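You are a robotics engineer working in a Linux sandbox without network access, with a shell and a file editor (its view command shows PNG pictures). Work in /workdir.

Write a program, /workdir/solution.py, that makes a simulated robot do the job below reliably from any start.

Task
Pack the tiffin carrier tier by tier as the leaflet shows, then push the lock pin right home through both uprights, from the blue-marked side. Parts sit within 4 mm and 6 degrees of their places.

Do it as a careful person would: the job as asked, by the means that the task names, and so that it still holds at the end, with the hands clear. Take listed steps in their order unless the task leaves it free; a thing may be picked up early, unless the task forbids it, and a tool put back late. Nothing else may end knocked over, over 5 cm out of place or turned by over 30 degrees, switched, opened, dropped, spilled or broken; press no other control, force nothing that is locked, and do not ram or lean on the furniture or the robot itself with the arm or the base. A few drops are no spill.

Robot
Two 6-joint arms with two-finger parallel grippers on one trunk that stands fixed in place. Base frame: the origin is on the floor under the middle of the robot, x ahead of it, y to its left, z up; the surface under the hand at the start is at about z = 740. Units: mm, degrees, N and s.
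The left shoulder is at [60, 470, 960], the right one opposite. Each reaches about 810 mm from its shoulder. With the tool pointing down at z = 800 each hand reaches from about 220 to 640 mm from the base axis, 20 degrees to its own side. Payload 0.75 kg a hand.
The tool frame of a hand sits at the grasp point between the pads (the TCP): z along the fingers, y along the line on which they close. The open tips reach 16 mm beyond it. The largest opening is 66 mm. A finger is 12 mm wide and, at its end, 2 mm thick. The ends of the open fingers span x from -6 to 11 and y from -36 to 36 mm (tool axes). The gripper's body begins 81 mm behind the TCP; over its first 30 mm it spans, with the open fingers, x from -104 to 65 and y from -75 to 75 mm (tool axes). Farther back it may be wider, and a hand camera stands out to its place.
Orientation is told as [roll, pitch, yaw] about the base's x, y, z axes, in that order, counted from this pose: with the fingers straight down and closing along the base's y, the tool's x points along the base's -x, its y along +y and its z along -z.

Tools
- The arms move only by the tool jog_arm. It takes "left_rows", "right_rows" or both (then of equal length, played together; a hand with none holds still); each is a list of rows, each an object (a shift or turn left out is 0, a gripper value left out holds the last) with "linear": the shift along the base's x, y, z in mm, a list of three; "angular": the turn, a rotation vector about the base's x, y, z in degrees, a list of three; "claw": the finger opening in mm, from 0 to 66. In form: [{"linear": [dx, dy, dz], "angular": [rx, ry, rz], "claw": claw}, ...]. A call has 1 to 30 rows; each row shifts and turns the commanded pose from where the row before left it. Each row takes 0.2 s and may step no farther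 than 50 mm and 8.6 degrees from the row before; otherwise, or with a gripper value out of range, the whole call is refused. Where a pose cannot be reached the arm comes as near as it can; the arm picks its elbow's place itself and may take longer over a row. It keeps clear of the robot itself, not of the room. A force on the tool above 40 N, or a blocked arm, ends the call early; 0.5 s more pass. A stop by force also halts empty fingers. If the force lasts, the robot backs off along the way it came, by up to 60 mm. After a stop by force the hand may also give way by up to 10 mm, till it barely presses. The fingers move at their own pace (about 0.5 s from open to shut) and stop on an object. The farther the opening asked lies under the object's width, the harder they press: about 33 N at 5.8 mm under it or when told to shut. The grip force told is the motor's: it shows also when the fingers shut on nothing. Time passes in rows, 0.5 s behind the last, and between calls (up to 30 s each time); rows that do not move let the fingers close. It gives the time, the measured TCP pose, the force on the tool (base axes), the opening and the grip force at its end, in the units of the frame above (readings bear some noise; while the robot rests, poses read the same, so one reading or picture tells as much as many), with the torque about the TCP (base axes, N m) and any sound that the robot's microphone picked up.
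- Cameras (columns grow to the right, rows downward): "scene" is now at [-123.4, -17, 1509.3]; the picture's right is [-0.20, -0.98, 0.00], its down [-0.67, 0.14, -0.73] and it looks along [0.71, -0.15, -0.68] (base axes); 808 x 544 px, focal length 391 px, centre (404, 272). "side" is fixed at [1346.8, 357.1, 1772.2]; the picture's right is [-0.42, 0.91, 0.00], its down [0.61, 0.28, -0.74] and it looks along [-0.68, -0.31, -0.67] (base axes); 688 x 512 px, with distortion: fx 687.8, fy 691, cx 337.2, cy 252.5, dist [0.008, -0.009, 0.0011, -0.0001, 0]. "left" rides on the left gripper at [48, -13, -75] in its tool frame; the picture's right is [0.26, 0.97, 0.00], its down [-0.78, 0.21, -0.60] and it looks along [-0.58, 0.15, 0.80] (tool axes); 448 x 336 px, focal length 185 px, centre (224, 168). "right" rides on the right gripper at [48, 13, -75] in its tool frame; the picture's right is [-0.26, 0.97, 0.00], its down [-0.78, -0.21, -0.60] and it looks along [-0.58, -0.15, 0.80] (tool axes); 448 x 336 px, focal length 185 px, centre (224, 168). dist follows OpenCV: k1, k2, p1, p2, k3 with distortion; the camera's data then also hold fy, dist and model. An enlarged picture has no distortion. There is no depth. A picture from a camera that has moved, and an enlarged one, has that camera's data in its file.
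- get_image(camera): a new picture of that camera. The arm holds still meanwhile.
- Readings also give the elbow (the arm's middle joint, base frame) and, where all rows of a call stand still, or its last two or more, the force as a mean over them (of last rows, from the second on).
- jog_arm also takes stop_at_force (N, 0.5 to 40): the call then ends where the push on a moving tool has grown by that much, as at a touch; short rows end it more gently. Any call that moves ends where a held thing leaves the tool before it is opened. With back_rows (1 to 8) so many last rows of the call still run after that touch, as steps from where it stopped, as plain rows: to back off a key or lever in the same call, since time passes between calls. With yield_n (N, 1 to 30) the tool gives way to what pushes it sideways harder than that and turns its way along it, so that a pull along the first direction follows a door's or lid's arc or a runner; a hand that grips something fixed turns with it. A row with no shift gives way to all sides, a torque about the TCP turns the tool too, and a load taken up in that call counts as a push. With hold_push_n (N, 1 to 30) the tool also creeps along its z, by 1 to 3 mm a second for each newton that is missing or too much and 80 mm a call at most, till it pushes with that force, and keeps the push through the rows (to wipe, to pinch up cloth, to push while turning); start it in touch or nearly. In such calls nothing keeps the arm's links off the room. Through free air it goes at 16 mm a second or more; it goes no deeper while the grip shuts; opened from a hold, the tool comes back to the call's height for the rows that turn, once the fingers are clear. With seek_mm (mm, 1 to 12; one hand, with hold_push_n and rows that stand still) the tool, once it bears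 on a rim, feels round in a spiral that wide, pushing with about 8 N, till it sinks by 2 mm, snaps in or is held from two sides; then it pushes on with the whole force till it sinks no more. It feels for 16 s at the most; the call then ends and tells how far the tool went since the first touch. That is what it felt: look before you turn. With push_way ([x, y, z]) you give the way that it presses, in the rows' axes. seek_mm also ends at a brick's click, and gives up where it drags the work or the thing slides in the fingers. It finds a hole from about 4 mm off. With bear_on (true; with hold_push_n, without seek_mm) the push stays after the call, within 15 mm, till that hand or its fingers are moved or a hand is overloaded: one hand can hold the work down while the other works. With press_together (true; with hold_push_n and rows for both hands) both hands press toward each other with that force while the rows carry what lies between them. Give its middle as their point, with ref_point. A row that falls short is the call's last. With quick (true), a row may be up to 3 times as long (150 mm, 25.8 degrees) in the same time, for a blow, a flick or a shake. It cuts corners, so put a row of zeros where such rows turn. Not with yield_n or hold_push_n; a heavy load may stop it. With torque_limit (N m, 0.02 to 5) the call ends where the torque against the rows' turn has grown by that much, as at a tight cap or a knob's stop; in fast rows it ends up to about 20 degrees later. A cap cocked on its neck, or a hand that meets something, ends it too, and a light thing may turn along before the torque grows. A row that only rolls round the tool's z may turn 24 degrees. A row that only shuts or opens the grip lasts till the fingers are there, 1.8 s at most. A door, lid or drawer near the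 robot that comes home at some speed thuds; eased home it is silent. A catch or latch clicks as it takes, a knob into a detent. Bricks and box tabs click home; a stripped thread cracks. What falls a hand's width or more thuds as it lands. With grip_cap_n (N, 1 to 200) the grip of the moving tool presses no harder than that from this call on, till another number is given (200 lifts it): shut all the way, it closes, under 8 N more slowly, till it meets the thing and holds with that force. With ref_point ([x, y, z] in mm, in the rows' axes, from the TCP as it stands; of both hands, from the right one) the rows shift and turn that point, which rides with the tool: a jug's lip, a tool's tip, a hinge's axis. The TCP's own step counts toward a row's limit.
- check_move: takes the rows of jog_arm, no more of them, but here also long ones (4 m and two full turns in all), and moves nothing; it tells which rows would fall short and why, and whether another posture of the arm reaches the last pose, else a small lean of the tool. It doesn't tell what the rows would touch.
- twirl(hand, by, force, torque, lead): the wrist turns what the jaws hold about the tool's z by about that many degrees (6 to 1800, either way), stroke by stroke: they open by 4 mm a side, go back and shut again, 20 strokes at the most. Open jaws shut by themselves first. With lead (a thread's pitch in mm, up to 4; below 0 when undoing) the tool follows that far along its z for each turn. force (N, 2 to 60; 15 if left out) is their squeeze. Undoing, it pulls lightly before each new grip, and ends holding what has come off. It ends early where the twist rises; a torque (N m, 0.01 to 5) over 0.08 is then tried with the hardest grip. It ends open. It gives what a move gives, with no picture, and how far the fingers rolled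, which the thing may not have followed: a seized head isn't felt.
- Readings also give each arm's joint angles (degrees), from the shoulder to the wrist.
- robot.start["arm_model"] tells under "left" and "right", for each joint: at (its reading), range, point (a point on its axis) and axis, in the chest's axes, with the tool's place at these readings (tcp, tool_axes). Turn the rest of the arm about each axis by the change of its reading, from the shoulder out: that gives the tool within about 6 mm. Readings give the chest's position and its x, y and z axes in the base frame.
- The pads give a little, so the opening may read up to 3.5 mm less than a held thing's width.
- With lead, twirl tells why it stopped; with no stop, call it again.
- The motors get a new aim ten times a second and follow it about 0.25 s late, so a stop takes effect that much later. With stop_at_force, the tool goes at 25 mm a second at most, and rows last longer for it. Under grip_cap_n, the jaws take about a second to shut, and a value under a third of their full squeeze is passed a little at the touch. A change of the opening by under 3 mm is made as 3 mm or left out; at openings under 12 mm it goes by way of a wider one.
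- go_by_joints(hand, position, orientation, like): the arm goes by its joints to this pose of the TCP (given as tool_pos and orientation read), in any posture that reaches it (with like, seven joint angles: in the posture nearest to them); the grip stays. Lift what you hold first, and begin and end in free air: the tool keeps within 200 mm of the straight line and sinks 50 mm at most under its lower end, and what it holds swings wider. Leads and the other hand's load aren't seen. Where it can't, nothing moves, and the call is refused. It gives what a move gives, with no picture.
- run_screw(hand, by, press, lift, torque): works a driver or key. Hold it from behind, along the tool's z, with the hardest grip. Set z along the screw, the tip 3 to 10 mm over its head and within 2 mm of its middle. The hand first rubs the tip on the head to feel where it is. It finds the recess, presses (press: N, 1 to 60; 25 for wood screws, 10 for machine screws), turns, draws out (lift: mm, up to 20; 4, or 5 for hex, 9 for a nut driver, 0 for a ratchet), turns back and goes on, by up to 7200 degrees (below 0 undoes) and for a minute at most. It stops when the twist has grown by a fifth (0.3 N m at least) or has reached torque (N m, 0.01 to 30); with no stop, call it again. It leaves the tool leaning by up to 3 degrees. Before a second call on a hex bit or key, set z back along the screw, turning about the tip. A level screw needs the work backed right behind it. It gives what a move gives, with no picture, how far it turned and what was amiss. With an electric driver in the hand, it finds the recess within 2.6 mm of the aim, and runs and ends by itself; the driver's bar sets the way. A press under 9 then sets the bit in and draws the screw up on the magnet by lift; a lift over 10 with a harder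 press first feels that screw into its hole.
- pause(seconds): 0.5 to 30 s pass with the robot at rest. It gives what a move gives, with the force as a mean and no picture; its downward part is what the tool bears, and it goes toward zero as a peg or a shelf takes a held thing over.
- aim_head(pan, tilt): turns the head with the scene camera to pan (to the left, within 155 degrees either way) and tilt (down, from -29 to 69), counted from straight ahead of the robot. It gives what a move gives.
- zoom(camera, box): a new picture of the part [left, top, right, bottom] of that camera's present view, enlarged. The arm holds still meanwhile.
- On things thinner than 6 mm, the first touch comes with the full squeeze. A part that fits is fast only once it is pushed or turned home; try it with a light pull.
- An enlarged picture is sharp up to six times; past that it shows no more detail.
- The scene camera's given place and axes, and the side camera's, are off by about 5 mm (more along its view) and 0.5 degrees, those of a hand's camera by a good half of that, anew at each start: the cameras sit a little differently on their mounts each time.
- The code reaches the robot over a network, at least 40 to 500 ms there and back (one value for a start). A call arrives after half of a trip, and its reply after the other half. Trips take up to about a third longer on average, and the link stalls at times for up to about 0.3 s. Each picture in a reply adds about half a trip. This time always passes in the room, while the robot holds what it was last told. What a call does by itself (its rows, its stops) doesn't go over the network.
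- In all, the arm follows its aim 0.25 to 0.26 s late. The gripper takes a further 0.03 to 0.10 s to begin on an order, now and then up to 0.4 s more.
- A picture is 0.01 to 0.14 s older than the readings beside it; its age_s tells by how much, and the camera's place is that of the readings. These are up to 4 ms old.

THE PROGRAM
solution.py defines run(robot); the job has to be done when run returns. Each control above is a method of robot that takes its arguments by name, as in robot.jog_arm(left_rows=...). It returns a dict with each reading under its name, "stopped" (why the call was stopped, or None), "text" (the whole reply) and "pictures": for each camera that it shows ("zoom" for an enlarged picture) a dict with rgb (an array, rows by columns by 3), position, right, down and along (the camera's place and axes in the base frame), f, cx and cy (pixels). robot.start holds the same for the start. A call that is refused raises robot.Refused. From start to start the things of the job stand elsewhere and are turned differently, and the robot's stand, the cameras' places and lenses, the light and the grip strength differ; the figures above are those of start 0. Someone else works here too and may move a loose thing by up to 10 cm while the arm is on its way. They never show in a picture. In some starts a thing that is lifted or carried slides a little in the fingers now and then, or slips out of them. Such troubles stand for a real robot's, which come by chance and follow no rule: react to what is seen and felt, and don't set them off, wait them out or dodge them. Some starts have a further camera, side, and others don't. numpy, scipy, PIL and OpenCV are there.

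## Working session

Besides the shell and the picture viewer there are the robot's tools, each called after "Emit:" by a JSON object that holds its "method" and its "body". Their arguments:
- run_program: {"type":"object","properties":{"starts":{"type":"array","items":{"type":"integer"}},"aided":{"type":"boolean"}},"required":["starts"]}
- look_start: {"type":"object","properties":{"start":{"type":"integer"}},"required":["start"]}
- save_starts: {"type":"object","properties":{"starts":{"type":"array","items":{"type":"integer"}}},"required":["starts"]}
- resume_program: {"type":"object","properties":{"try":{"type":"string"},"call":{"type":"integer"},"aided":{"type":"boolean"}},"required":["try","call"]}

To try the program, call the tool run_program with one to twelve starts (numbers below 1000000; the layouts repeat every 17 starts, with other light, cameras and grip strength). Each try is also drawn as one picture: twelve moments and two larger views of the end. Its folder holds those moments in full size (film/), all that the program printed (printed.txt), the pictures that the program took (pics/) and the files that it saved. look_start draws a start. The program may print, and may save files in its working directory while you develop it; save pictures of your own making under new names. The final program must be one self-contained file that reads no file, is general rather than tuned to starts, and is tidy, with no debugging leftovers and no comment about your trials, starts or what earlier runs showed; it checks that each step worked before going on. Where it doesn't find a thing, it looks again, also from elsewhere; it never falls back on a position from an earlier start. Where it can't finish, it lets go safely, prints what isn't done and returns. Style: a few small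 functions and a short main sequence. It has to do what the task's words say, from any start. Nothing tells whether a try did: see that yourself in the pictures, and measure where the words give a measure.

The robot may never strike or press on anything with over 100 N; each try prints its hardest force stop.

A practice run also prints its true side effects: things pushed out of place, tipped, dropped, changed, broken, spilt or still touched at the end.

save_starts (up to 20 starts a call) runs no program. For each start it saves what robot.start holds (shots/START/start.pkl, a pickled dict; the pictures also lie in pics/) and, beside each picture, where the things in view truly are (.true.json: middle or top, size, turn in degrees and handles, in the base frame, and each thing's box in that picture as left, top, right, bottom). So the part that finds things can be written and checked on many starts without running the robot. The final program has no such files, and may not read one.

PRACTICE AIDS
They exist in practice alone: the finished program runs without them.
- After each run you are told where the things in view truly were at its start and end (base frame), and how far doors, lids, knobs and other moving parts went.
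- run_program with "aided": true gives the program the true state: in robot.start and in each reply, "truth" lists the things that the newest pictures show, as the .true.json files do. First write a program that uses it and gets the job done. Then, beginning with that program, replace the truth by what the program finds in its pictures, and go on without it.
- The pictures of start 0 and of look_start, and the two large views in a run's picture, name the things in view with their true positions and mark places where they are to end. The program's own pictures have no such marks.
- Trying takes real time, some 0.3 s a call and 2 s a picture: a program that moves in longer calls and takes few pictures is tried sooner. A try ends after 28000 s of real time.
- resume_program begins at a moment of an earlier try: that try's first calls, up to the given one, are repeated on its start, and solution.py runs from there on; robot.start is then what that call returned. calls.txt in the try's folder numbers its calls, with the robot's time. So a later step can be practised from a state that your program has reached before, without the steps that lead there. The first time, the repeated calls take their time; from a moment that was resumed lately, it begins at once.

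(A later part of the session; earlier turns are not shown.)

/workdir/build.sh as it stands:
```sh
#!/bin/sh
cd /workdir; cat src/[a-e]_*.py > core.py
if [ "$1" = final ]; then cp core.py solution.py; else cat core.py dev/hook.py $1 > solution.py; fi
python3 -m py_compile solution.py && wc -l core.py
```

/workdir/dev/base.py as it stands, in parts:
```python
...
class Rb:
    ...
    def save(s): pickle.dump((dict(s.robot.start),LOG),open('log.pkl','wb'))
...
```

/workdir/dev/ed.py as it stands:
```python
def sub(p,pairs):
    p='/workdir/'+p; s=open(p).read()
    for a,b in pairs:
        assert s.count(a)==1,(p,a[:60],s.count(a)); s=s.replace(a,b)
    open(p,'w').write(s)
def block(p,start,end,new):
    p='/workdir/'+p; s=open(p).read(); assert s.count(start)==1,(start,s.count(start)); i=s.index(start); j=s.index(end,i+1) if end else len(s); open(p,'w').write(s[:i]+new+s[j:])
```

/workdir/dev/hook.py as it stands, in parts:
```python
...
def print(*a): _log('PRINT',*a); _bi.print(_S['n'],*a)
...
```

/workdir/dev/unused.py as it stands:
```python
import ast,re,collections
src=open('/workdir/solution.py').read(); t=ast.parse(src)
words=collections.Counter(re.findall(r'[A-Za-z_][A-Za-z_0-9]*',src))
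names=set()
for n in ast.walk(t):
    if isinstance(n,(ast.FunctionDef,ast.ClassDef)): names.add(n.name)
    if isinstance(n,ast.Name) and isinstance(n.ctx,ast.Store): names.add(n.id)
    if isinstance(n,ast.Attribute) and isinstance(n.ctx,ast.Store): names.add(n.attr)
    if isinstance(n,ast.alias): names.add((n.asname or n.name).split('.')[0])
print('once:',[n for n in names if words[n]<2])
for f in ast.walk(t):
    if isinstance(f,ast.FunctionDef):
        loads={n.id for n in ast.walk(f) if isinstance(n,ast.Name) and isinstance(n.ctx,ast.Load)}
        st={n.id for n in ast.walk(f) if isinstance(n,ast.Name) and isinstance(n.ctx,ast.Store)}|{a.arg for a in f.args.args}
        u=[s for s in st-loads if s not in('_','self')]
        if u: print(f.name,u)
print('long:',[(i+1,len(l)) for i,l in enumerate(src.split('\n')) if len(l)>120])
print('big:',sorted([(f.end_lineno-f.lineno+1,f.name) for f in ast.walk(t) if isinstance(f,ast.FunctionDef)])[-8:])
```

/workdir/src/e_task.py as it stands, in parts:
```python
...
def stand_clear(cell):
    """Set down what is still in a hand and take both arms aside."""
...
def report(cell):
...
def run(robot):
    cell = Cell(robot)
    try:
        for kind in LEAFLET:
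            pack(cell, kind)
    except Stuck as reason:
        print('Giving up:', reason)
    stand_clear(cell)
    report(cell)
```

Emit:
{"method": "run_program", "body": {"starts": [136,137,138,139,140,141,142,143,144,145,146,147], "aided": true}}

```text
start 136: the program ran to its end; ended at 1567 s after 697 calls; force stops 0; side effects: none; picture: runs/044_start136/film.png
truly, at the start (base frame, mm): tiffin frame middle [528.0, -103.0, 829.0], turned -121.0 degrees; green tier middle [397.0, 118.0, 773.0], turned 47.0 degrees; rice box middle [398.0, -572.0, 757.0], turned -169.0 degrees; rice box middle [584.0, -439.0, 766.0], turned -90.0 degrees; yellow tier middle [392.0, 264.0, 773.0], turned -43.0 degrees; chutney pot middle [352.0, -58.0, 757.0], turned 2.0 degrees; chutney pot middle [429.0, -345.0, 766.0], turned 83.0 degrees; chutney pot middle [427.0, -406.0, 766.0], turned -90.0 degrees; chutney pot middle [354.0, -163.0, 757.0], turned -118.0 degrees; red tier middle [538.0, 269.0, 773.0], turned 47.0 degrees; curry box middle [548.0, -328.0, 766.0], turned 169.0 degrees; curry box middle [504.0, -439.0, 766.0], turned -90.0 degrees; tiffin lid middle [609.0, 77.0, 762.0], turned -172.0 degrees; lock pin middle [363.0, -372.0, 761.0], turned 93.0 degrees; pot board middle [475.0, -370.0, 750.0], turned -90.0 degrees; tier board middle [468.0, 194.0, 744.0], turned -88.0 degrees
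truly, at the end (base frame, mm): tiffin frame middle [359.0, -31.0, 829.0], turned -120.0 degrees; green tier middle [359.0, -31.0, 768.0], turned 60.0 degrees; rice box middle [385.0, -46.0, 767.0], turned -120.0 degrees; rice box middle [333.0, -17.0, 767.0], turned 60.0 degrees; yellow tier middle [359.0, -32.0, 811.0], turned -120.0 degrees; chutney pot middle [326.0, -41.0, 810.0], turned -43.0 degrees; chutney pot middle [392.0, -22.0, 810.0], turned 100.0 degrees; chutney pot middle [348.0, 1.0, 810.0], turned -30.0 degrees; chutney pot middle [368.0, -63.0, 810.0], turned 108.0 degrees; red tier middle [359.0, -31.0, 854.0], turned 61.0 degrees; curry box middle [334.0, -16.0, 853.0], turned 61.0 degrees; curry box middle [385.0, -46.0, 853.0], turned -120.0 degrees; tiffin lid middle [360.0, -31.0, 886.0], turned 160.0 degrees; lock pin middle [357.0, -36.0, 903.0], turned 180.0 degrees
389 Looking again: the right arm was stopped: stopped in row 9 (right hand): the held thing left the tool; the commanded pose is now the measured one
465 Looking again: the chutney pot is not seated
697 The carrier is packed and locked.

start 137: the program ran to its end; ended at 1185 s after 751 calls; force stops 0; side effects: none; picture: runs/044_start137/film.png
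truly, at the start (base frame, mm): tiffin frame middle [535.0, 14.0, 829.0], turned -37.0 degrees; green tier middle [461.0, 228.0, 773.0], turned 48.0 degrees; rice box middle [667.0, -165.0, 766.0], turned 72.0 degrees; rice box middle [675.0, -396.0, 764.0], turned -34.0 degrees; yellow tier middle [455.0, 373.0, 773.0], turned -42.0 degrees; chutney pot middle [526.0, -484.0, 757.0], turned -173.0 degrees; chutney pot middle [477.0, -234.0, 766.0], turned -90.0 degrees; chutney pot middle [477.0, -306.0, 766.0], turned -90.0 degrees; chutney pot middle [677.0, -289.0, 763.0], turned 92.0 degrees; red tier middle [600.0, 380.0, 773.0], turned 48.0 degrees; curry box middle [554.0, -201.0, 766.0], turned -90.0 degrees; curry box middle [554.0, -339.0, 766.0], turned -90.0 degrees; tiffin lid middle [607.0, 234.0, 762.0], turned -87.0 degrees; lock pin middle [413.0, -272.0, 761.0], turned 91.0 degrees; tier board middle [531.0, 304.0, 744.0], turned -87.0 degrees
truly, at the end (base frame, mm): tiffin frame middle [405.0, -42.0, 829.0], turned -90.0 degrees; green tier middle [405.0, -43.0, 768.0], turned -90.0 degrees; rice box middle [435.0, -42.0, 767.0], turned -91.0 degrees; rice box middle [376.0, -42.0, 767.0], turned 89.0 degrees; yellow tier middle [405.0, -42.0, 811.0], turned -90.0 degrees; chutney pot middle [381.0, -17.0, 810.0], turned -53.0 degrees; chutney pot middle [429.0, -18.0, 810.0], turned -60.0 degrees; chutney pot middle [428.0, -65.0, 810.0], turned -179.0 degrees; chutney pot middle [380.0, -66.0, 810.0], turned 48.0 degrees; red tier middle [405.0, -43.0, 854.0], turned -90.0 degrees; curry box middle [435.0, -42.0, 853.0], turned -90.0 degrees; curry box middle [375.0, -42.0, 853.0], turned 90.0 degrees; tiffin lid middle [405.0, -43.0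, 886.0], turned -117.0 degrees; lock pin middle [406.0, -48.0, 903.0], turned -120.0 degrees
751 The carrier is packed and locked.

start 138: the program ran to its end; ended at 1203 s after 776 calls; force stops 0; side effects: none; picture: runs/044_start138/film.png
truly, at the start (base frame, mm): tiffin frame middle [487.0, -76.0, 829.0], turned -170.0 degrees; green tier middle [419.0, 157.0, 773.0], turned 161.0 degrees; rice box middle [580.0, -254.0, 766.0], turned -87.0 degrees; rice box middle [651.0, -510.0, 757.0], turned 26.0 degrees; yellow tier middle [397.0, 417.0, 770.0], turned 0.0 degrees; chutney pot middle [349.0, -90.0, 757.0], turned -45.0 degrees; chutney pot middle [425.0, -297.0, 766.0], turned -87.0 degrees; chutney pot middle [429.0, -368.0, 766.0], turned -87.0 degrees; chutney pot middle [623.0, -147.0, 757.0], turned 97.0 degrees; red tier middle [624.0, 279.0, 772.0], turned 173.0 degrees; curry box middle [500.0, -259.0, 766.0], turned -87.0 degrees; curry box middle [395.0, -506.0, 761.0], turned -155.0 degrees; tiffin lid middle [590.0, 140.0, 762.0], turned -90.0 degrees; lock pin middle [363.0, -338.0, 761.0], turned 95.0 degrees; pot board middle [475.0, -330.0, 750.0], turned -87.0 degrees; tier board middle [471.0, 234.0, 744.0], turned -97.0 degrees
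truly, at the end (base frame, mm): tiffin frame middle [363.0, -33.0, 829.0], turned -120.0 degrees; green tier middle [362.0, -34.0, 768.0], turned 60.0 degrees; rice box middle [339.0, -20.0, 767.0], turned 60.0 degrees; rice box middle [388.0, -48.0, 767.0], turned -120.0 degrees; yellow tier middle [363.0, -34.0, 811.0], turned -120.0 degrees; chutney pot middle [372.0, -67.0, 810.0], turned 78.0 degrees; chutney pot middle [354.0, -1.0, 810.0], turned -11.0 degrees; chutney pot middle [397.0, -25.0, 810.0], turned -57.0 degrees; chutney pot middle [330.0, -43.0, 810.0], turned -99.0 degrees; red tier middle [363.0, -35.0, 854.0], turned -121.0 degrees; curry box middle [338.0, -20.0, 853.0], turned 59.0 degrees; curry box middle [388.0, -49.0, 853.0], turned -121.0 degrees; tiffin lid middle [363.0, -35.0, 886.0], turned -120.0 degrees; lock pin middle [360.0, -38.0, 903.0], turned -145.0 degrees
221 Looking again: the rice box is not under the hand
553 Looking again: the left arm was stopped: stopped in row 6 (left hand): the held thing left the tool; the commanded pose is now the measured one
776 The carrier is packed and locked.

start 139: the program ran to its end; ended at 1586 s after 917 calls; force stops 0; side effects: none; picture: runs/044_start139/film.png
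truly, at the start (base frame, mm): tiffin frame middle [490.0, -77.0, 829.0], turned 11.0 degrees; green tier middle [452.0, 177.0, 773.0], turned 47.0 degrees; rice box middle [634.0, -54.0, 757.0], turned 85.0 degrees; rice box middle [655.0, -413.0, 762.0], turned -174.0 degrees; yellow tier middle [446.0, 323.0, 773.0], turned -43.0 degrees; chutney pot middle [631.0, -324.0, 762.0], turned -22.0 degrees; chutney pot middle [427.0, -284.0, 766.0], turned -90.0 degrees; chutney pot middle [440.0, -344.0, 766.0], turned -2.0 degrees; chutney pot middle [665.0, -219.0, 757.0], turned 62.0 degrees; red tier middle [592.0, 329.0, 773.0], turned 47.0 degrees; curry box middle [504.0, -251.0, 766.0], turned -90.0 degrees; curry box middle [464.0, -516.0, 757.0], turned -28.0 degrees; tiffin lid middle [598.0, 182.0, 762.0], turned -88.0 degrees; lock pin middle [363.0, -322.0, 761.0], turned 91.0 degrees; tier board middle [522.0, 253.0, 744.0], turned -88.0 degrees; pot board middle [475.0, -320.0, 750.0], turned -90.0 degrees
truly, at the end (base frame, mm): tiffin frame middle [357.0, -30.0, 829.0], turned -90.0 degrees; green tier middle [358.0, -30.0, 768.0], turned -90.0 degrees; rice box middle [388.0, -30.0, 767.0], turned -90.0 degrees; rice box middle [328.0, -29.0, 767.0], turned 90.0 degrees; yellow tier middle [358.0, -30.0, 811.0], turned -90.0 degrees; chutney pot middle [333.0, -6.0, 810.0], turned 87.0 degrees; chutney pot middle [383.0, -5.0, 810.0], turned 1.0 degrees; chutney pot middle [334.0, -54.0, 810.0], turned -156.0 degrees; chutney pot middle [381.0, -54.0, 810.0], turned -13.0 degrees; red tier middle [358.0, -29.0, 854.0], turned -90.0 degrees; curry box middle [386.0, -30.0, 853.0], turned -89.0 degrees; curry box middle [328.0, -29.0, 853.0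], turned 90.0 degrees; tiffin lid middle [357.0, -31.0, 886.0], turned -133.0 degrees; lock pin middle [358.0, -36.0, 903.0], turned -115.0 degrees
446 Looking again: the right arm was stopped: stopped in row 10 (right hand): the held thing left the tool; the commanded pose is now the measured one
520 Looking again: the chutney pot is not under the hand
648 Looking again: the chutney pot is not under the hand
917 The carrier is packed and locked.

start 140: the program ran to its end; ended at 1340 s after 753 calls; force stops 0; side effects: none; picture: runs/044_start140/film.png
truly, at the start (base frame, mm): tiffin frame middle [405.0, 74.0, 829.0], turned -103.0 degrees; green tier middle [304.0, 262.0, 772.0], turned -85.0 degrees; rice box middle [581.0, 95.0, 757.0], turned 94.0 degrees; rice box middle [531.0, -347.0, 761.0], turned -123.0 degrees; yellow tier middle [352.0, 483.0, 773.0], turned -45.0 degrees; chutney pot middle [283.0, 15.0, 757.0], turned -102.0 degrees; chutney pot middle [367.0, -111.0, 766.0], turned -137.0 degrees; chutney pot middle [399.0, -209.0, 766.0], turned 36.0 degrees; chutney pot middle [666.0, -265.0, 757.0], turned 12.0 degrees; red tier middle [498.0, 483.0, 773.0], turned 45.0 degrees; curry box middle [454.0, -101.0, 766.0], turned -90.0 degrees; curry box middle [370.0, -391.0, 757.0], turned -166.0 degrees; tiffin lid middle [498.0, 337.0, 762.0], turned -90.0 degrees; lock pin middle [313.0, -172.0, 761.0], turned 92.0 degrees; pot board middle [425.0, -170.0, 750.0], turned -90.0 degrees; tier board middle [425.0, 410.0, 744.0], turned -90.0 degrees
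truly, at the end (base frame, mm): tiffin frame middle [305.0, 51.0, 829.0], turned -105.0 degrees; green tier middle [306.0, 51.0, 768.0], turned -104.0 degrees; rice box middle [333.0, 43.0, 767.0], turned -105.0 degrees; rice box middle [277.0, 59.0, 767.0], turned 76.0 degrees; yellow tier middle [306.0, 50.0, 811.0], turned -105.0 degrees; chutney pot middle [322.0, 21.0, 810.0], turned -117.0 degrees; chutney pot middle [289.0, 79.0, 810.0], turned -76.0 degrees; chutney pot middle [336.0, 67.0, 810.0], turned 51.0 degrees; chutney pot middle [276.0, 33.0, 810.0], turned -63.0 degrees; red tier middle [306.0, 51.0, 854.0], turned -104.0 degrees; curry box middle [334.0, 42.0, 853.0], turned -104.0 degrees; curry box middle [278.0, 58.0, 853.0], turned 76.0 degrees; tiffin lid middle [306.0, 51.0, 886.0], turned -120.0 degrees; lock pin middle [304.0, 45.0, 903.0], turned 165.0 degrees
753 The carrier is packed and locked.

start 141: the program ran to its end; ended at 1349 s after 806 calls; force stops 0; side effects: none; picture: runs/044_start141/film.png
truly, at the start (base frame, mm): tiffin frame middle [457.0, 74.0, 829.0], turned -19.0 degrees; green tier middle [360.0, 295.0, 773.0], turned 42.0 degrees; rice box middle [623.0, 106.0, 757.0], turned -74.0 degrees; rice box middle [689.0, -343.0, 757.0], turned 141.0 degrees; yellow tier middle [368.0, 440.0, 773.0], turned -48.0 degrees; chutney pot middle [316.0, -75.0, 757.0], turned -37.0 degrees; chutney pot middle [435.0, -169.0, 766.0], turned -88.0 degrees; chutney pot middle [437.0, -240.0, 766.0], turned -88.0 degrees; chutney pot middle [490.0, -448.0, 757.0], turned 171.0 degrees; red tier middle [514.0, 432.0, 773.0], turned 42.0 degrees; curry box middle [512.0, -133.0, 766.0], turned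 -89.0 degrees; curry box middle [528.0, -327.0, 766.0], turned 66.0 degrees; tiffin lid middle [506.0, 286.0, 762.0], turned -93.0 degrees; lock pin middle [372.0, -208.0, 761.0], turned 94.0 degrees; tier board middle [437.0, 363.0, 744.0], turned -93.0 degrees; pot board middle [484.0, -203.0, 750.0], turned -88.0 degrees
truly, at the end (base frame, mm): tiffin frame middle [344.0, -4.0, 829.0], turned -105.0 degrees; green tier middle [345.0, -3.0, 768.0], turned -105.0 degrees; rice box middle [318.0, 3.0, 767.0], turned 76.0 degrees; rice box middle [374.0, -11.0, 767.0], turned -105.0 degrees; yellow tier middle [345.0, -4.0, 811.0], turned -105.0 degrees; chutney pot middle [315.0, -21.0, 810.0], turned -17.0 degrees; chutney pot middle [327.0, 25.0, 810.0], turned -28.0 degrees; chutney pot middle [362.0, -33.0, 810.0], turned -14.0 degrees; chutney pot middle [374.0, 13.0, 810.0], turned -144.0 degrees; red tier middle [345.0, -4.0, 854.0], turned -105.0 degrees; curry box middle [374.0, -11.0, 853.0], turned -105.0 degrees; curry box middle [317.0, 4.0, 853.0], turned 75.0 degrees; tiffin lid middle [346.0, -4.0, 886.0], turned -138.0 degrees; lock pin middle [343.0, -10.0, 903.0], turned -126.0 degrees
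236 Looking again: the rice box is not under the hand
470 Looking again: the right arm was stopped: stopped in row 9 (right hand): the held thing left the tool; the commanded pose is now the measured one
806 The carrier is packed and locked.

start 142: the program ran to its end; ended at 1187 s after 750 calls; force stops 0; side effects: none; picture: runs/044_start142/film.png
truly, at the start (base frame, mm): tiffin frame middle [512.0, 30.0, 829.0], turned 62.0 degrees; green tier middle [347.0, 286.0, 773.0], turned 42.0 degrees; rice box middle [534.0, -151.0, 766.0], turned -90.0 degrees; rice box middle [636.0, -326.0, 757.0], turned 0.0 degrees; yellow tier middle [355.0, 431.0, 773.0], turned -48.0 degrees; chutney pot middle [346.0, -71.0, 762.0], turned 166.0 degrees; chutney pot middle [377.0, -184.0, 766.0], turned -90.0 degrees; chutney pot middle [377.0, -256.0, 766.0], turned -90.0 degrees; chutney pot middle [403.0, -426.0, 757.0], turned 97.0 degrees; red tier middle [501.0, 423.0, 773.0], turned 42.0 degrees; curry box middle [454.0, -151.0, 766.0], turned -90.0 degrees; curry box middle [508.0, -393.0, 763.0], turned 84.0 degrees; tiffin lid middle [542.0, 215.0, 762.0], turned -107.0 degrees; lock pin middle [313.0, -222.0, 761.0], turned 93.0 degrees; tier board middle [424.0, 354.0, 744.0], turned -93.0 degrees; pot board middle [425.0, -220.0, 750.0], turned -90.0 degrees
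truly, at the end (base frame, mm): tiffin frame middle [302.0, 19.0, 829.0], turned -89.0 degrees; green tier middle [301.0, 20.0, 768.0], turned -89.0 degrees; rice box middle [272.0, 20.0, 767.0], turned 91.0 degrees; rice box middle [331.0, 20.0, 767.0], turned -89.0 degrees; yellow tier middle [301.0, 21.0, 811.0], turned -89.0 degrees; chutney pot middle [279.0, -4.0, 810.0], turned 34.0 degrees; chutney pot middle [278.0, 44.0, 810.0], turned -13.0 degrees; chutney pot middle [325.0, 45.0, 810.0], turned -59.0 degrees; chutney pot middle [325.0, -4.0, 810.0], turned -7.0 degrees; red tier middle [302.0, 20.0, 854.0], turned -89.0 degrees; curry box middle [331.0, 21.0, 853.0], turned -88.0 degrees; curry box middle [272.0, 19.0, 853.0], turned 91.0 degrees; tiffin lid middle [303.0, 19.0, 886.0], turned -136.0 degrees; lock pin middle [302.0, 14.0, 903.0], turned -63.0 degrees
750 The carrier is packed and locked.

start 143: the program ran to its end; ended at 1101 s after 663 calls; force stops 0; side effects: none; picture: runs/044_start143/film.png
truly, at the start (base frame, mm): tiffin frame middle [547.0, -54.0, 829.0], turned 81.0 degrees; green tier middle [402.0, 187.0, 773.0], turned 45.0 degrees; rice box middle [632.0, -288.0, 764.0], turned -4.0 degrees; rice box middle [597.0, -379.0, 766.0], turned -25.0 degrees; yellow tier middle [402.0, 333.0, 773.0], turned -45.0 degrees; chutney pot middle [602.0, -176.0, 764.0], turned -120.0 degrees; chutney pot middle [427.0, -284.0, 766.0], turned -90.0 degrees; chutney pot middle [471.0, -351.0, 766.0], turned -155.0 degrees; chutney pot middle [377.0, -503.0, 757.0], turned 81.0 degrees; red tier middle [548.0, 333.0, 773.0], turned 45.0 degrees; curry box middle [504.0, -251.0, 766.0], turned -90.0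 degrees; curry box middle [493.0, -502.0, 762.0], turned -87.0 degrees; tiffin lid middle [548.0, 187.0, 762.0], turned -90.0 degrees; lock pin middle [363.0, -322.0, 761.0], turned 87.0 degrees; pot board middle [475.0, -320.0, 750.0], turned -90.0 degrees; tier board middle [475.0, 260.0, 744.0], turned -90.0 degrees
truly, at the end (base frame, mm): tiffin frame middle [355.0, -68.0, 829.0], turned -120.0 degrees; green tier middle [356.0, -68.0, 768.0], turned -120.0 degrees; rice box middle [331.0, -53.0, 767.0], turned 61.0 degrees; rice box middle [381.0, -82.0, 767.0], turned -120.0 degrees; yellow tier middle [356.0, -68.0, 811.0], turned -120.0 degrees; chutney pot middle [322.0, -77.0, 810.0], turned 36.0 degrees; chutney pot middle [389.0, -60.0, 810.0], turned -89.0 degrees; chutney pot middle [346.0, -35.0, 810.0], turned -104.0 degrees; chutney pot middle [365.0, -100.0, 810.0], turned -55.0 degrees; red tier middle [356.0, -69.0, 854.0], turned -120.0 degrees; curry box middle [329.0, -54.0, 853.0], turned 60.0 degrees; curry box middle [381.0, -82.0, 853.0], turned -120.0 degrees; tiffin lid middle [356.0, -69.0, 886.0], turned -120.0 degrees; lock pin middle [352.0, -72.0, 903.0], turned -145.0 degrees
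359 Looking again: the chutney pot is not under the hand
663 The carrier is packed and locked.

start 144: the program ran to its end; ended at 1212 s after 727 calls; force stops 0; side effects: none; picture: runs/044_start144/film.png
truly, at the start (base frame, mm): tiffin frame middle [552.0, 31.0, 829.0], turned 98.0 degrees; green tier middle [393.0, 276.0, 773.0], turned 47.0 degrees; rice box middle [379.0, 33.0, 757.0], turned 50.0 degrees; rice box middle [608.0, -312.0, 766.0], turned -56.0 degrees; yellow tier middle [387.0, 422.0, 773.0], turned -43.0 degrees; chutney pot middle [298.0, -249.0, 757.0], turned -2.0 degrees; chutney pot middle [427.0, -184.0, 766.0], turned -90.0 degrees; chutney pot middle [465.0, -261.0, 766.0], turned -62.0 degrees; chutney pot middle [421.0, -418.0, 757.0], turned 4.0 degrees; red tier middle [533.0, 429.0, 773.0], turned 47.0 degrees; curry box middle [504.0, -151.0, 766.0], turned -90.0 degrees; curry box middle [532.0, -424.0, 757.0], turned 167.0 degrees; tiffin lid middle [539.0, 282.0, 762.0], turned -88.0 degrees; lock pin middle [363.0, -222.0, 761.0], turned 91.0 degrees; tier board middle [463.0, 353.0, 744.0], turned -88.0 degrees; pot board middle [475.0, -220.0, 750.0], turned -90.0 degrees
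truly, at the end (base frame, mm): tiffin frame middle [359.0, -8.0, 829.0], turned -120.0 degrees; green tier middle [360.0, -8.0, 768.0], turned -120.0 degrees; rice box middle [336.0, 7.0, 767.0], turned 60.0 degrees; rice box middle [387.0, -22.0, 767.0], turned -119.0 degrees; yellow tier middle [360.0, -7.0, 811.0], turned -119.0 degrees; chutney pot middle [327.0, -18.0, 810.0], turned -148.0 degrees; chutney pot middle [351.0, 26.0, 810.0], turned -30.0 degrees; chutney pot middle [369.0, -41.0, 810.0], turned -167.0 degrees; chutney pot middle [393.0, 2.0, 810.0], turned 35.0 degrees; red tier middle [360.0, -8.0, 854.0], turned -120.0 degrees; curry box middle [335.0, 6.0, 853.0], turned 60.0 degrees; curry box middle [386.0, -22.0, 853.0], turned -119.0 degrees; tiffin lid middle [360.0, -9.0, 886.0], turned -133.0 degrees; lock pin middle [357.0, -13.0, 903.0], turned -133.0 degrees
727 The carrier is packed and locked.

start 145: the program ran to its end; ended at 1228 s after 600 calls; force stops 0; side effects: none; picture: runs/044_start145/film.png
truly, at the start (base frame, mm): tiffin frame middle [453.0, -14.0, 829.0], turned 13.0 degrees; green tier middle [351.0, 189.0, 773.0], turned 43.0 degrees; rice box middle [563.0, -181.0, 766.0], turned 141.0 degrees; rice box middle [537.0, -369.0, 766.0], turned -87.0 degrees; yellow tier middle [355.0, 335.0, 773.0], turned -47.0 degrees; chutney pot middle [697.0, -396.0, 757.0], turned 24.0 degrees; chutney pot middle [375.0, -272.0, 766.0], turned -87.0 degrees; chutney pot middle [378.0, -344.0, 766.0], turned -87.0 degrees; chutney pot middle [378.0, -205.0, 766.0], turned 65.0 degrees; red tier middle [501.0, 331.0, 773.0], turned 43.0 degrees; curry box middle [450.0, -235.0, 766.0],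 turned -87.0 degrees; curry box middle [330.0, -503.0, 757.0], turned -175.0 degrees; tiffin lid middle [497.0, 184.0, 762.0], turned -92.0 degrees; lock pin middle [312.0, -313.0, 761.0], turned 95.0 degrees; tier board middle [426.0, 260.0, 744.0], turned -92.0 degrees; pot board middle [424.0, -305.0, 750.0], turned -87.0 degrees
truly, at the end (base frame, mm): tiffin frame middle [315.0, -51.0, 829.0], turned -89.0 degrees; green tier middle [315.0, -51.0, 768.0], turned -89.0 degrees; rice box middle [287.0, -51.0, 767.0], turned 91.0 degrees; rice box middle [345.0, -50.0, 767.0], turned -89.0 degrees; yellow tier middle [315.0, -52.0, 811.0], turned -90.0 degrees; chutney pot middle [291.0, -75.0, 810.0], turned -111.0 degrees; chutney pot middle [339.0, -27.0, 810.0], turned -57.0 degrees; chutney pot middle [339.0, -75.0, 810.0], turned -147.0 degrees; chutney pot middle [292.0, -28.0, 810.0], turned 156.0 degrees; red tier middle [316.0, -51.0, 854.0], turned -90.0 degrees; curry box middle [345.0, -50.0, 853.0], turned -89.0 degrees; curry box middle [287.0, -51.0, 853.0], turned 90.0 degrees; tiffin lid middle [316.0, -51.0, 886.0], turned -121.0 degrees; lock pin middle [316.0, -57.0, 903.0], turned -120.0 degrees
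600 The carrier is packed and locked.

start 146: the program ran to its end; ended at 1234 s after 689 calls; force stops 0; side effects: none; picture: runs/044_start146/film.png
truly, at the start (base frame, mm): tiffin frame middle [560.0, -58.0, 829.0], turned 146.0 degrees; green tier middle [376.0, 165.0, 773.0], turned 169.0 degrees; rice box middle [370.0, -151.0, 757.0], turned 177.0 degrees; rice box middle [645.0, -438.0, 762.0], turned -51.0 degrees; yellow tier middle [349.0, 342.0, 773.0], turned 89.0 degrees; chutney pot middle [363.0, 8.0, 757.0], turned -20.0 degrees; chutney pot middle [417.0, -306.0, 766.0], turned 178.0 degrees; chutney pot middle [495.0, -369.0, 766.0], turned 1.0 degrees; chutney pot middle [344.0, -498.0, 757.0], turned 127.0 degrees; red tier middle [554.0, 330.0, 773.0], turned 40.0 degrees; curry box middle [504.0, -251.0, 766.0], turned -90.0 degrees; curry box middle [512.0, -494.0, 762.0], turned 96.0 degrees; tiffin lid middle [540.0, 185.0, 762.0], turned -95.0 degrees; lock pin middle [363.0, -322.0, 761.0], turned 91.0 degrees; tier board middle [475.0, 265.0, 744.0], turned -95.0 degrees; pot board middle [475.0, -320.0, 750.0], turned -90.0 degrees
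truly, at the end (base frame, mm): tiffin frame middle [356.0, -23.0, 829.0], turned -121.0 degrees; green tier middle [357.0, -24.0, 768.0], turned 59.0 degrees; rice box middle [383.0, -38.0, 767.0], turned -120.0 degrees; rice box middle [332.0, -9.0, 767.0], turned 59.0 degrees; yellow tier middle [357.0, -23.0, 811.0], turned 60.0 degrees; chutney pot middle [323.0, -32.0, 810.0], turned 98.0 degrees; chutney pot middle [350.0, 9.0, 810.0], turned -123.0 degrees; chutney pot middle [389.0, -15.0, 810.0], turned 15.0 degrees; chutney pot middle [365.0, -56.0, 810.0], turned -8.0 degrees; red tier middle [357.0, -24.0, 854.0], turned -120.0 degrees; curry box middle [331.0, -9.0, 853.0], turned 60.0 degrees; curry box middle [382.0, -38.0, 853.0], turned -120.0 degrees; tiffin lid middle [357.0, -24.0, 886.0], turned -125.0 degrees; lock pin middle [354.0, -29.0, 903.0], turned -61.0 degrees
689 The carrier is packed and locked.

start 147: the program ran to its end; ended at 1272 s after 646 calls; force stops 0; side effects: none; picture: runs/044_start147/film.png
truly, at the start (base frame, mm): tiffin frame middle [435.0, 51.0, 829.0], turned 164.0 degrees; green tier middle [351.0, 246.0, 773.0], turned 42.0 degrees; rice box middle [534.0, -201.0, 766.0], turned -90.0 degrees; rice box middle [534.0, -339.0, 766.0], turned -90.0 degrees; yellow tier middle [360.0, 392.0, 773.0], turned -48.0 degrees; chutney pot middle [578.0, -57.0, 757.0], turned -75.0 degrees; chutney pot middle [377.0, -234.0, 766.0], turned -90.0 degrees; chutney pot middle [377.0, -306.0, 766.0], turned -90.0 degrees; chutney pot middle [686.0, -359.0, 757.0], turned -97.0 degrees; red tier middle [506.0, 383.0, 773.0], turned 42.0 degrees; curry box middle [454.0, -201.0, 766.0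], turned -90.0 degrees; curry box middle [372.0, -468.0, 757.0], turned 173.0 degrees; tiffin lid middle [497.0, 237.0, 762.0], turned -93.0 degrees; lock pin middle [313.0, -272.0, 761.0], turned 93.0 degrees; tier board middle [429.0, 315.0, 744.0], turned -93.0 degrees; pot board middle [425.0, -270.0, 750.0], turned -90.0 degrees
truly, at the end (base frame, mm): tiffin frame middle [334.0, -6.0, 829.0], turned -119.0 degrees; green tier middle [335.0, -6.0, 768.0], turned -119.0 degrees; rice box middle [310.0, 9.0, 767.0], turned 61.0 degrees; rice box middle [361.0, -19.0, 767.0], turned -119.0 degrees; yellow tier middle [335.0, -7.0, 811.0], turned -119.0 degrees; chutney pot middle [344.0, -39.0, 810.0], turned 170.0 degrees; chutney pot middle [325.0, 28.0, 810.0], turned -29.0 degrees; chutney pot middle [368.0, 3.0, 810.0], turned -102.0 degrees; chutney pot middle [302.0, -17.0, 810.0], turned 83.0 degrees; red tier middle [334.0, -7.0, 854.0], turned -119.0 degrees; curry box middle [308.0, 7.0, 853.0], turned 61.0 degrees; curry box middle [360.0, -21.0, 853.0], turned -120.0 degrees; tiffin lid middle [335.0, -7.0, 886.0], turned -122.0 degrees; lock pin middle [331.0, -11.0, 903.0], turned -167.0 degrees
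509 Looking again: the right arm was stopped: stopped in row 8 (right hand): the held thing left the tool; the commanded pose is now the measured one
646 The carrier is packed and locked.
```

```bash
cd /workdir && sed -i "s#sorted(glob.glob.*:\$#sorted(sum([glob.glob('runs/%s_start*'%a) for a in sys.argv[1:]],[])):#" dev/drift.py && python3 dev/drift.py 044 | sed -n '1,8p;24,26p'; ls shots | head -50 | tr '\n' ' '; cat mont.py
```

```text
96
last 2.8 first 2.8 believed 1.4 drift 0.0 rice box 044_start144
last 2.7 first 2.7 believed 1.7 drift 0.0 chutney pot 044_start147
last 2.4 first 2.4 believed 0.4 drift 0.0 curry box 044_start138
last 2.3 first 1.3 believed 1.5 drift 1.0 rice box 044_start144
last 2.2 first 2.2 believed 1.7 drift 0.0 chutney pot 044_start139
last 2.1 first 2.1 believed 0.7 drift 0.0 chutney pot 044_start140
last 2.1 first 2.1 believed 1.8 drift 0.0 rice box 044_start138
box 48 [[1.0, 1.9, 2.6], [1.0, 1.9, 2.6], [0.7, 1.4, 1.8], [0.0, 1.0, 2.2]]
pot 48 [[1.2, 1.7, 2.5], [1.2, 1.8, 2.5], [0.7, 1.4, 1.8], [0.0, 0.0, 1.0]]
0 1 10 11 12 13 14 15 16 2 3 4 5 6 7 8 9 import sys
from PIL import Image
def mont(files,out,cols=2,scale=1):
    ims=[Image.open(f).convert('RGB') for f in files]
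    ims=[im.resize((int(im.width*scale),int(im.height*scale)),Image.LANCZOS) for im in ims]
    w=max(i.width for i in ims);h=max(i.height for i in ims)
    W=Image.new('RGB',(w*cols,h*((len(ims)+cols-1)//cols)))
    for i,im in enumerate(ims): W.paste(im,((i%cols)*w,(i//cols)*h))
    W.save(out)
if __name__=='__main__':
    mont(sys.argv[4:],sys.argv[1],int(sys.argv[2]),float(sys.argv[3]))
```

View /workdir/runs/044_start139/film.png

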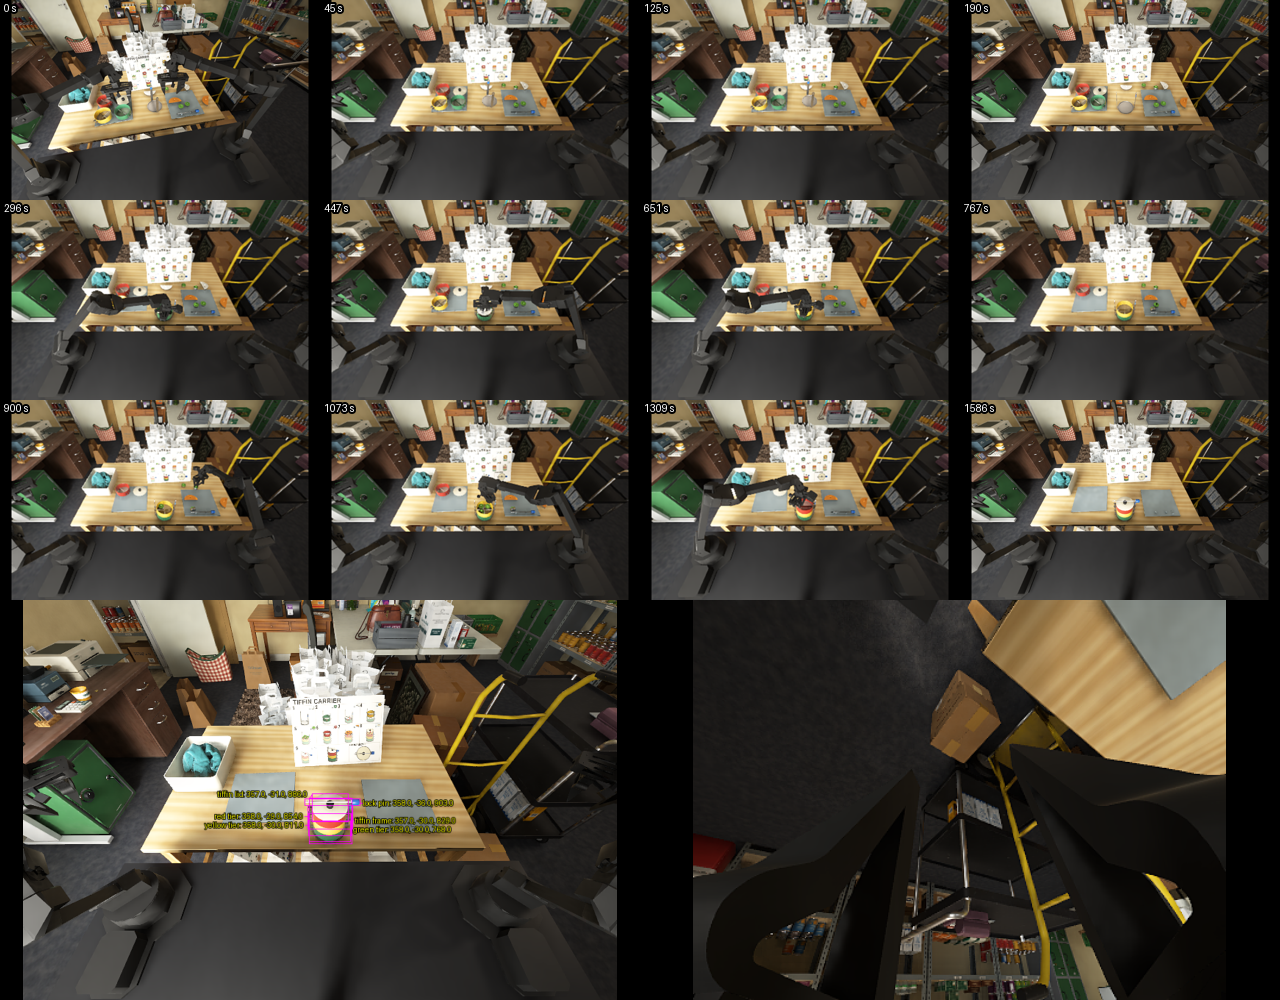

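```bash
cd /workdir && python3 - <<'EOF'
import glob,numpy as np,cv2
from PIL import Image,ImageDraw
seen={}
for d in sorted(glob.glob('runs/04[34]_start*')):
    n=int(d.split('start')[1]); 
    if n%17 in seen: continue
    f=sorted(glob.glob(d+'/film/*.png')+glob.glob(d+'/film/*.jpg'))
    seen[n%17]=f
print(len(seen),seen[0][-4:])
W=Image.new('RGB',(6*260,3*230))
for k in sorted(seen):
    fs=[f for f in seen[k] if Image.open(f).size[0]>700]
    im=Image.open(fs[-1]).convert('RGB')
    c=im.crop((300,95,560,250)); 
    a=np.asarray(im).astype(float)
    wh=((a.min(2)>0.6*np.percentile(a.min(2)[150:230,250:600],97))&(a[...,2]>0.88*a[...,0]))[175:215].mean(0)
    x=int(np.convolve(wh[200:620],np.ones(120),'same').argmax())+200
    c=im.crop((x-75,108,x+75,240)).resize((260,229),Image.LANCZOS); ImageDraw.Draw(c).text((2,2),str(k),fill=(255,0,0))
    W.paste(c,((k%6)*260,(k//6)*230))
W.save('/tmp/leaf.png')
EOF
```

```text
17 ['runs/044_start136/film/08_859s.png', 'runs/044_start136/film/09_1040s.png', 'runs/044_start136/film/10_1283s.png', 'runs/044_start136/film/11_1567s.png']Traceback (most recent call last):
  File "<stdin>", line 13, in <module>
IndexError: list index out of range
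```

View /tmp/leaf.png

```text
The path /tmp/leaf.png does not exist. Please provide a valid path.
```

```bash
cd /workdir && python3 - <<'EOF'
import glob,numpy as np,cv2
from PIL import Image,ImageDraw
seen={}
for d in sorted(glob.glob('runs/04[34]_start*')):
    n=int(d.split('start')[1]); 
    if n%17 not in seen: seen[n%17]=sorted(glob.glob(d+'/film/*.png'))[-1]
W=Image.new('RGB',(6*260,3*230))
for k in sorted(seen):
    im=Image.open(seen[k]).convert('RGB'); s=im.size; im=im.resize((808,544),Image.LANCZOS)
    a=np.asarray(im).astype(float)
    wh=((a.min(2)>0.6*np.percentile(a.min(2)[150:230,250:600],97))&(a[...,2]>0.88*a[...,0]))[175:215].mean(0)
    x=int(np.convolve(wh[200:620],np.ones(120),'same').argmax())+200
    c=im.crop((x-75,108,x+75,240)).resize((260,229),Image.LANCZOS); ImageDraw.Draw(c).text((2,2),str(k),fill=(255,0,0))
    W.paste(c,((k%6)*260,(k//6)*230))
print(s); W.save('/tmp/leaf.png')
EOF
```

```text
(640, 400)
```

View /tmp/leaf.png

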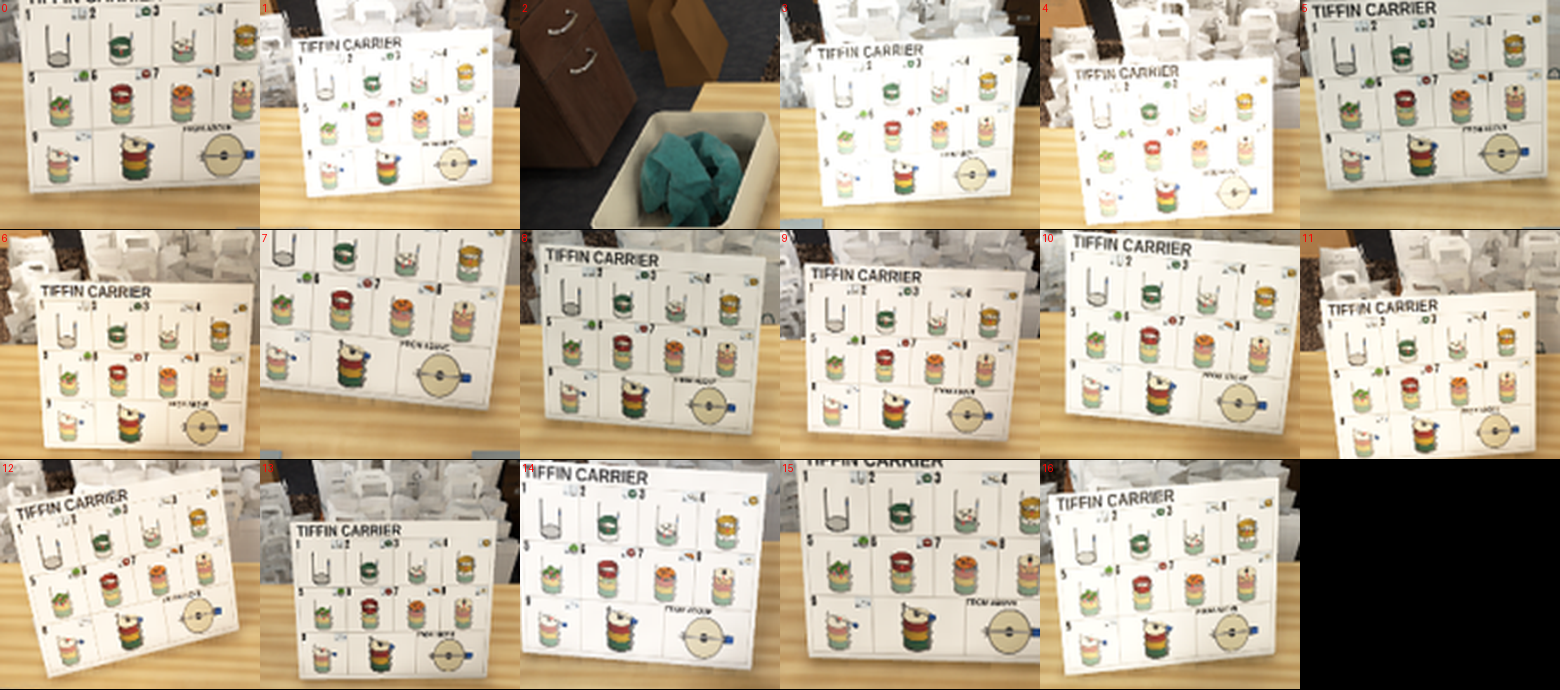

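```bash
cd /workdir && cat > /tmp/e2.py <<'EOF'
import sys; sys.path.insert(0,'dev')
from ed import sub
sub('src/e_task.py',[
('''        print('Giving up:', reason)
    stand_clear(cell)
    report(cell)
''','''        print('Giving up:', reason)
    finally:
        stand_clear(cell)
        report(cell)
''')])
EOF
python3 /tmp/e2.py && ./build.sh final && python3 dev/unused.py; cp -r src bak/src_045; cp solution.py bak/solution_045.py; grep -nE "open\(|pickle|truth|_log|start [0-9]|import " solution.py; tail -14 solution.py; md5sum solution.py
```

```text
1823 core.py
once: ['__getitem__', 'run']
long: []
big: [(19, 'options'), (19, 'packing_plan'), (19, 'tier_shape'), (20, 'find'), (20, 'step'), (21, 'frame_plan'), (21, 'pick'), (22, 'sweep')]
7:from collections import namedtuple
8:from functools import lru_cache
9:from itertools import product
11:import cv2
12:import numpy as np
13:from numpy.lib.stride_tricks import sliding_window_view
14:from numpy.linalg import inv, norm, solve
15:from scipy.spatial import ConvexHull
16:from scipy.spatial.transform import Rotation
    else:
        print('The carrier is packed and locked.')


def run(robot):
    cell = Cell(robot)
    try:
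        for kind in LEAFLET:
            pack(cell, kind)
    except Stuck as reason:
        print('Giving up:', reason)
    finally:
        stand_clear(cell)
        report(cell)
3595cae6a045422e7908cb06b37ccda2  solution.py
```

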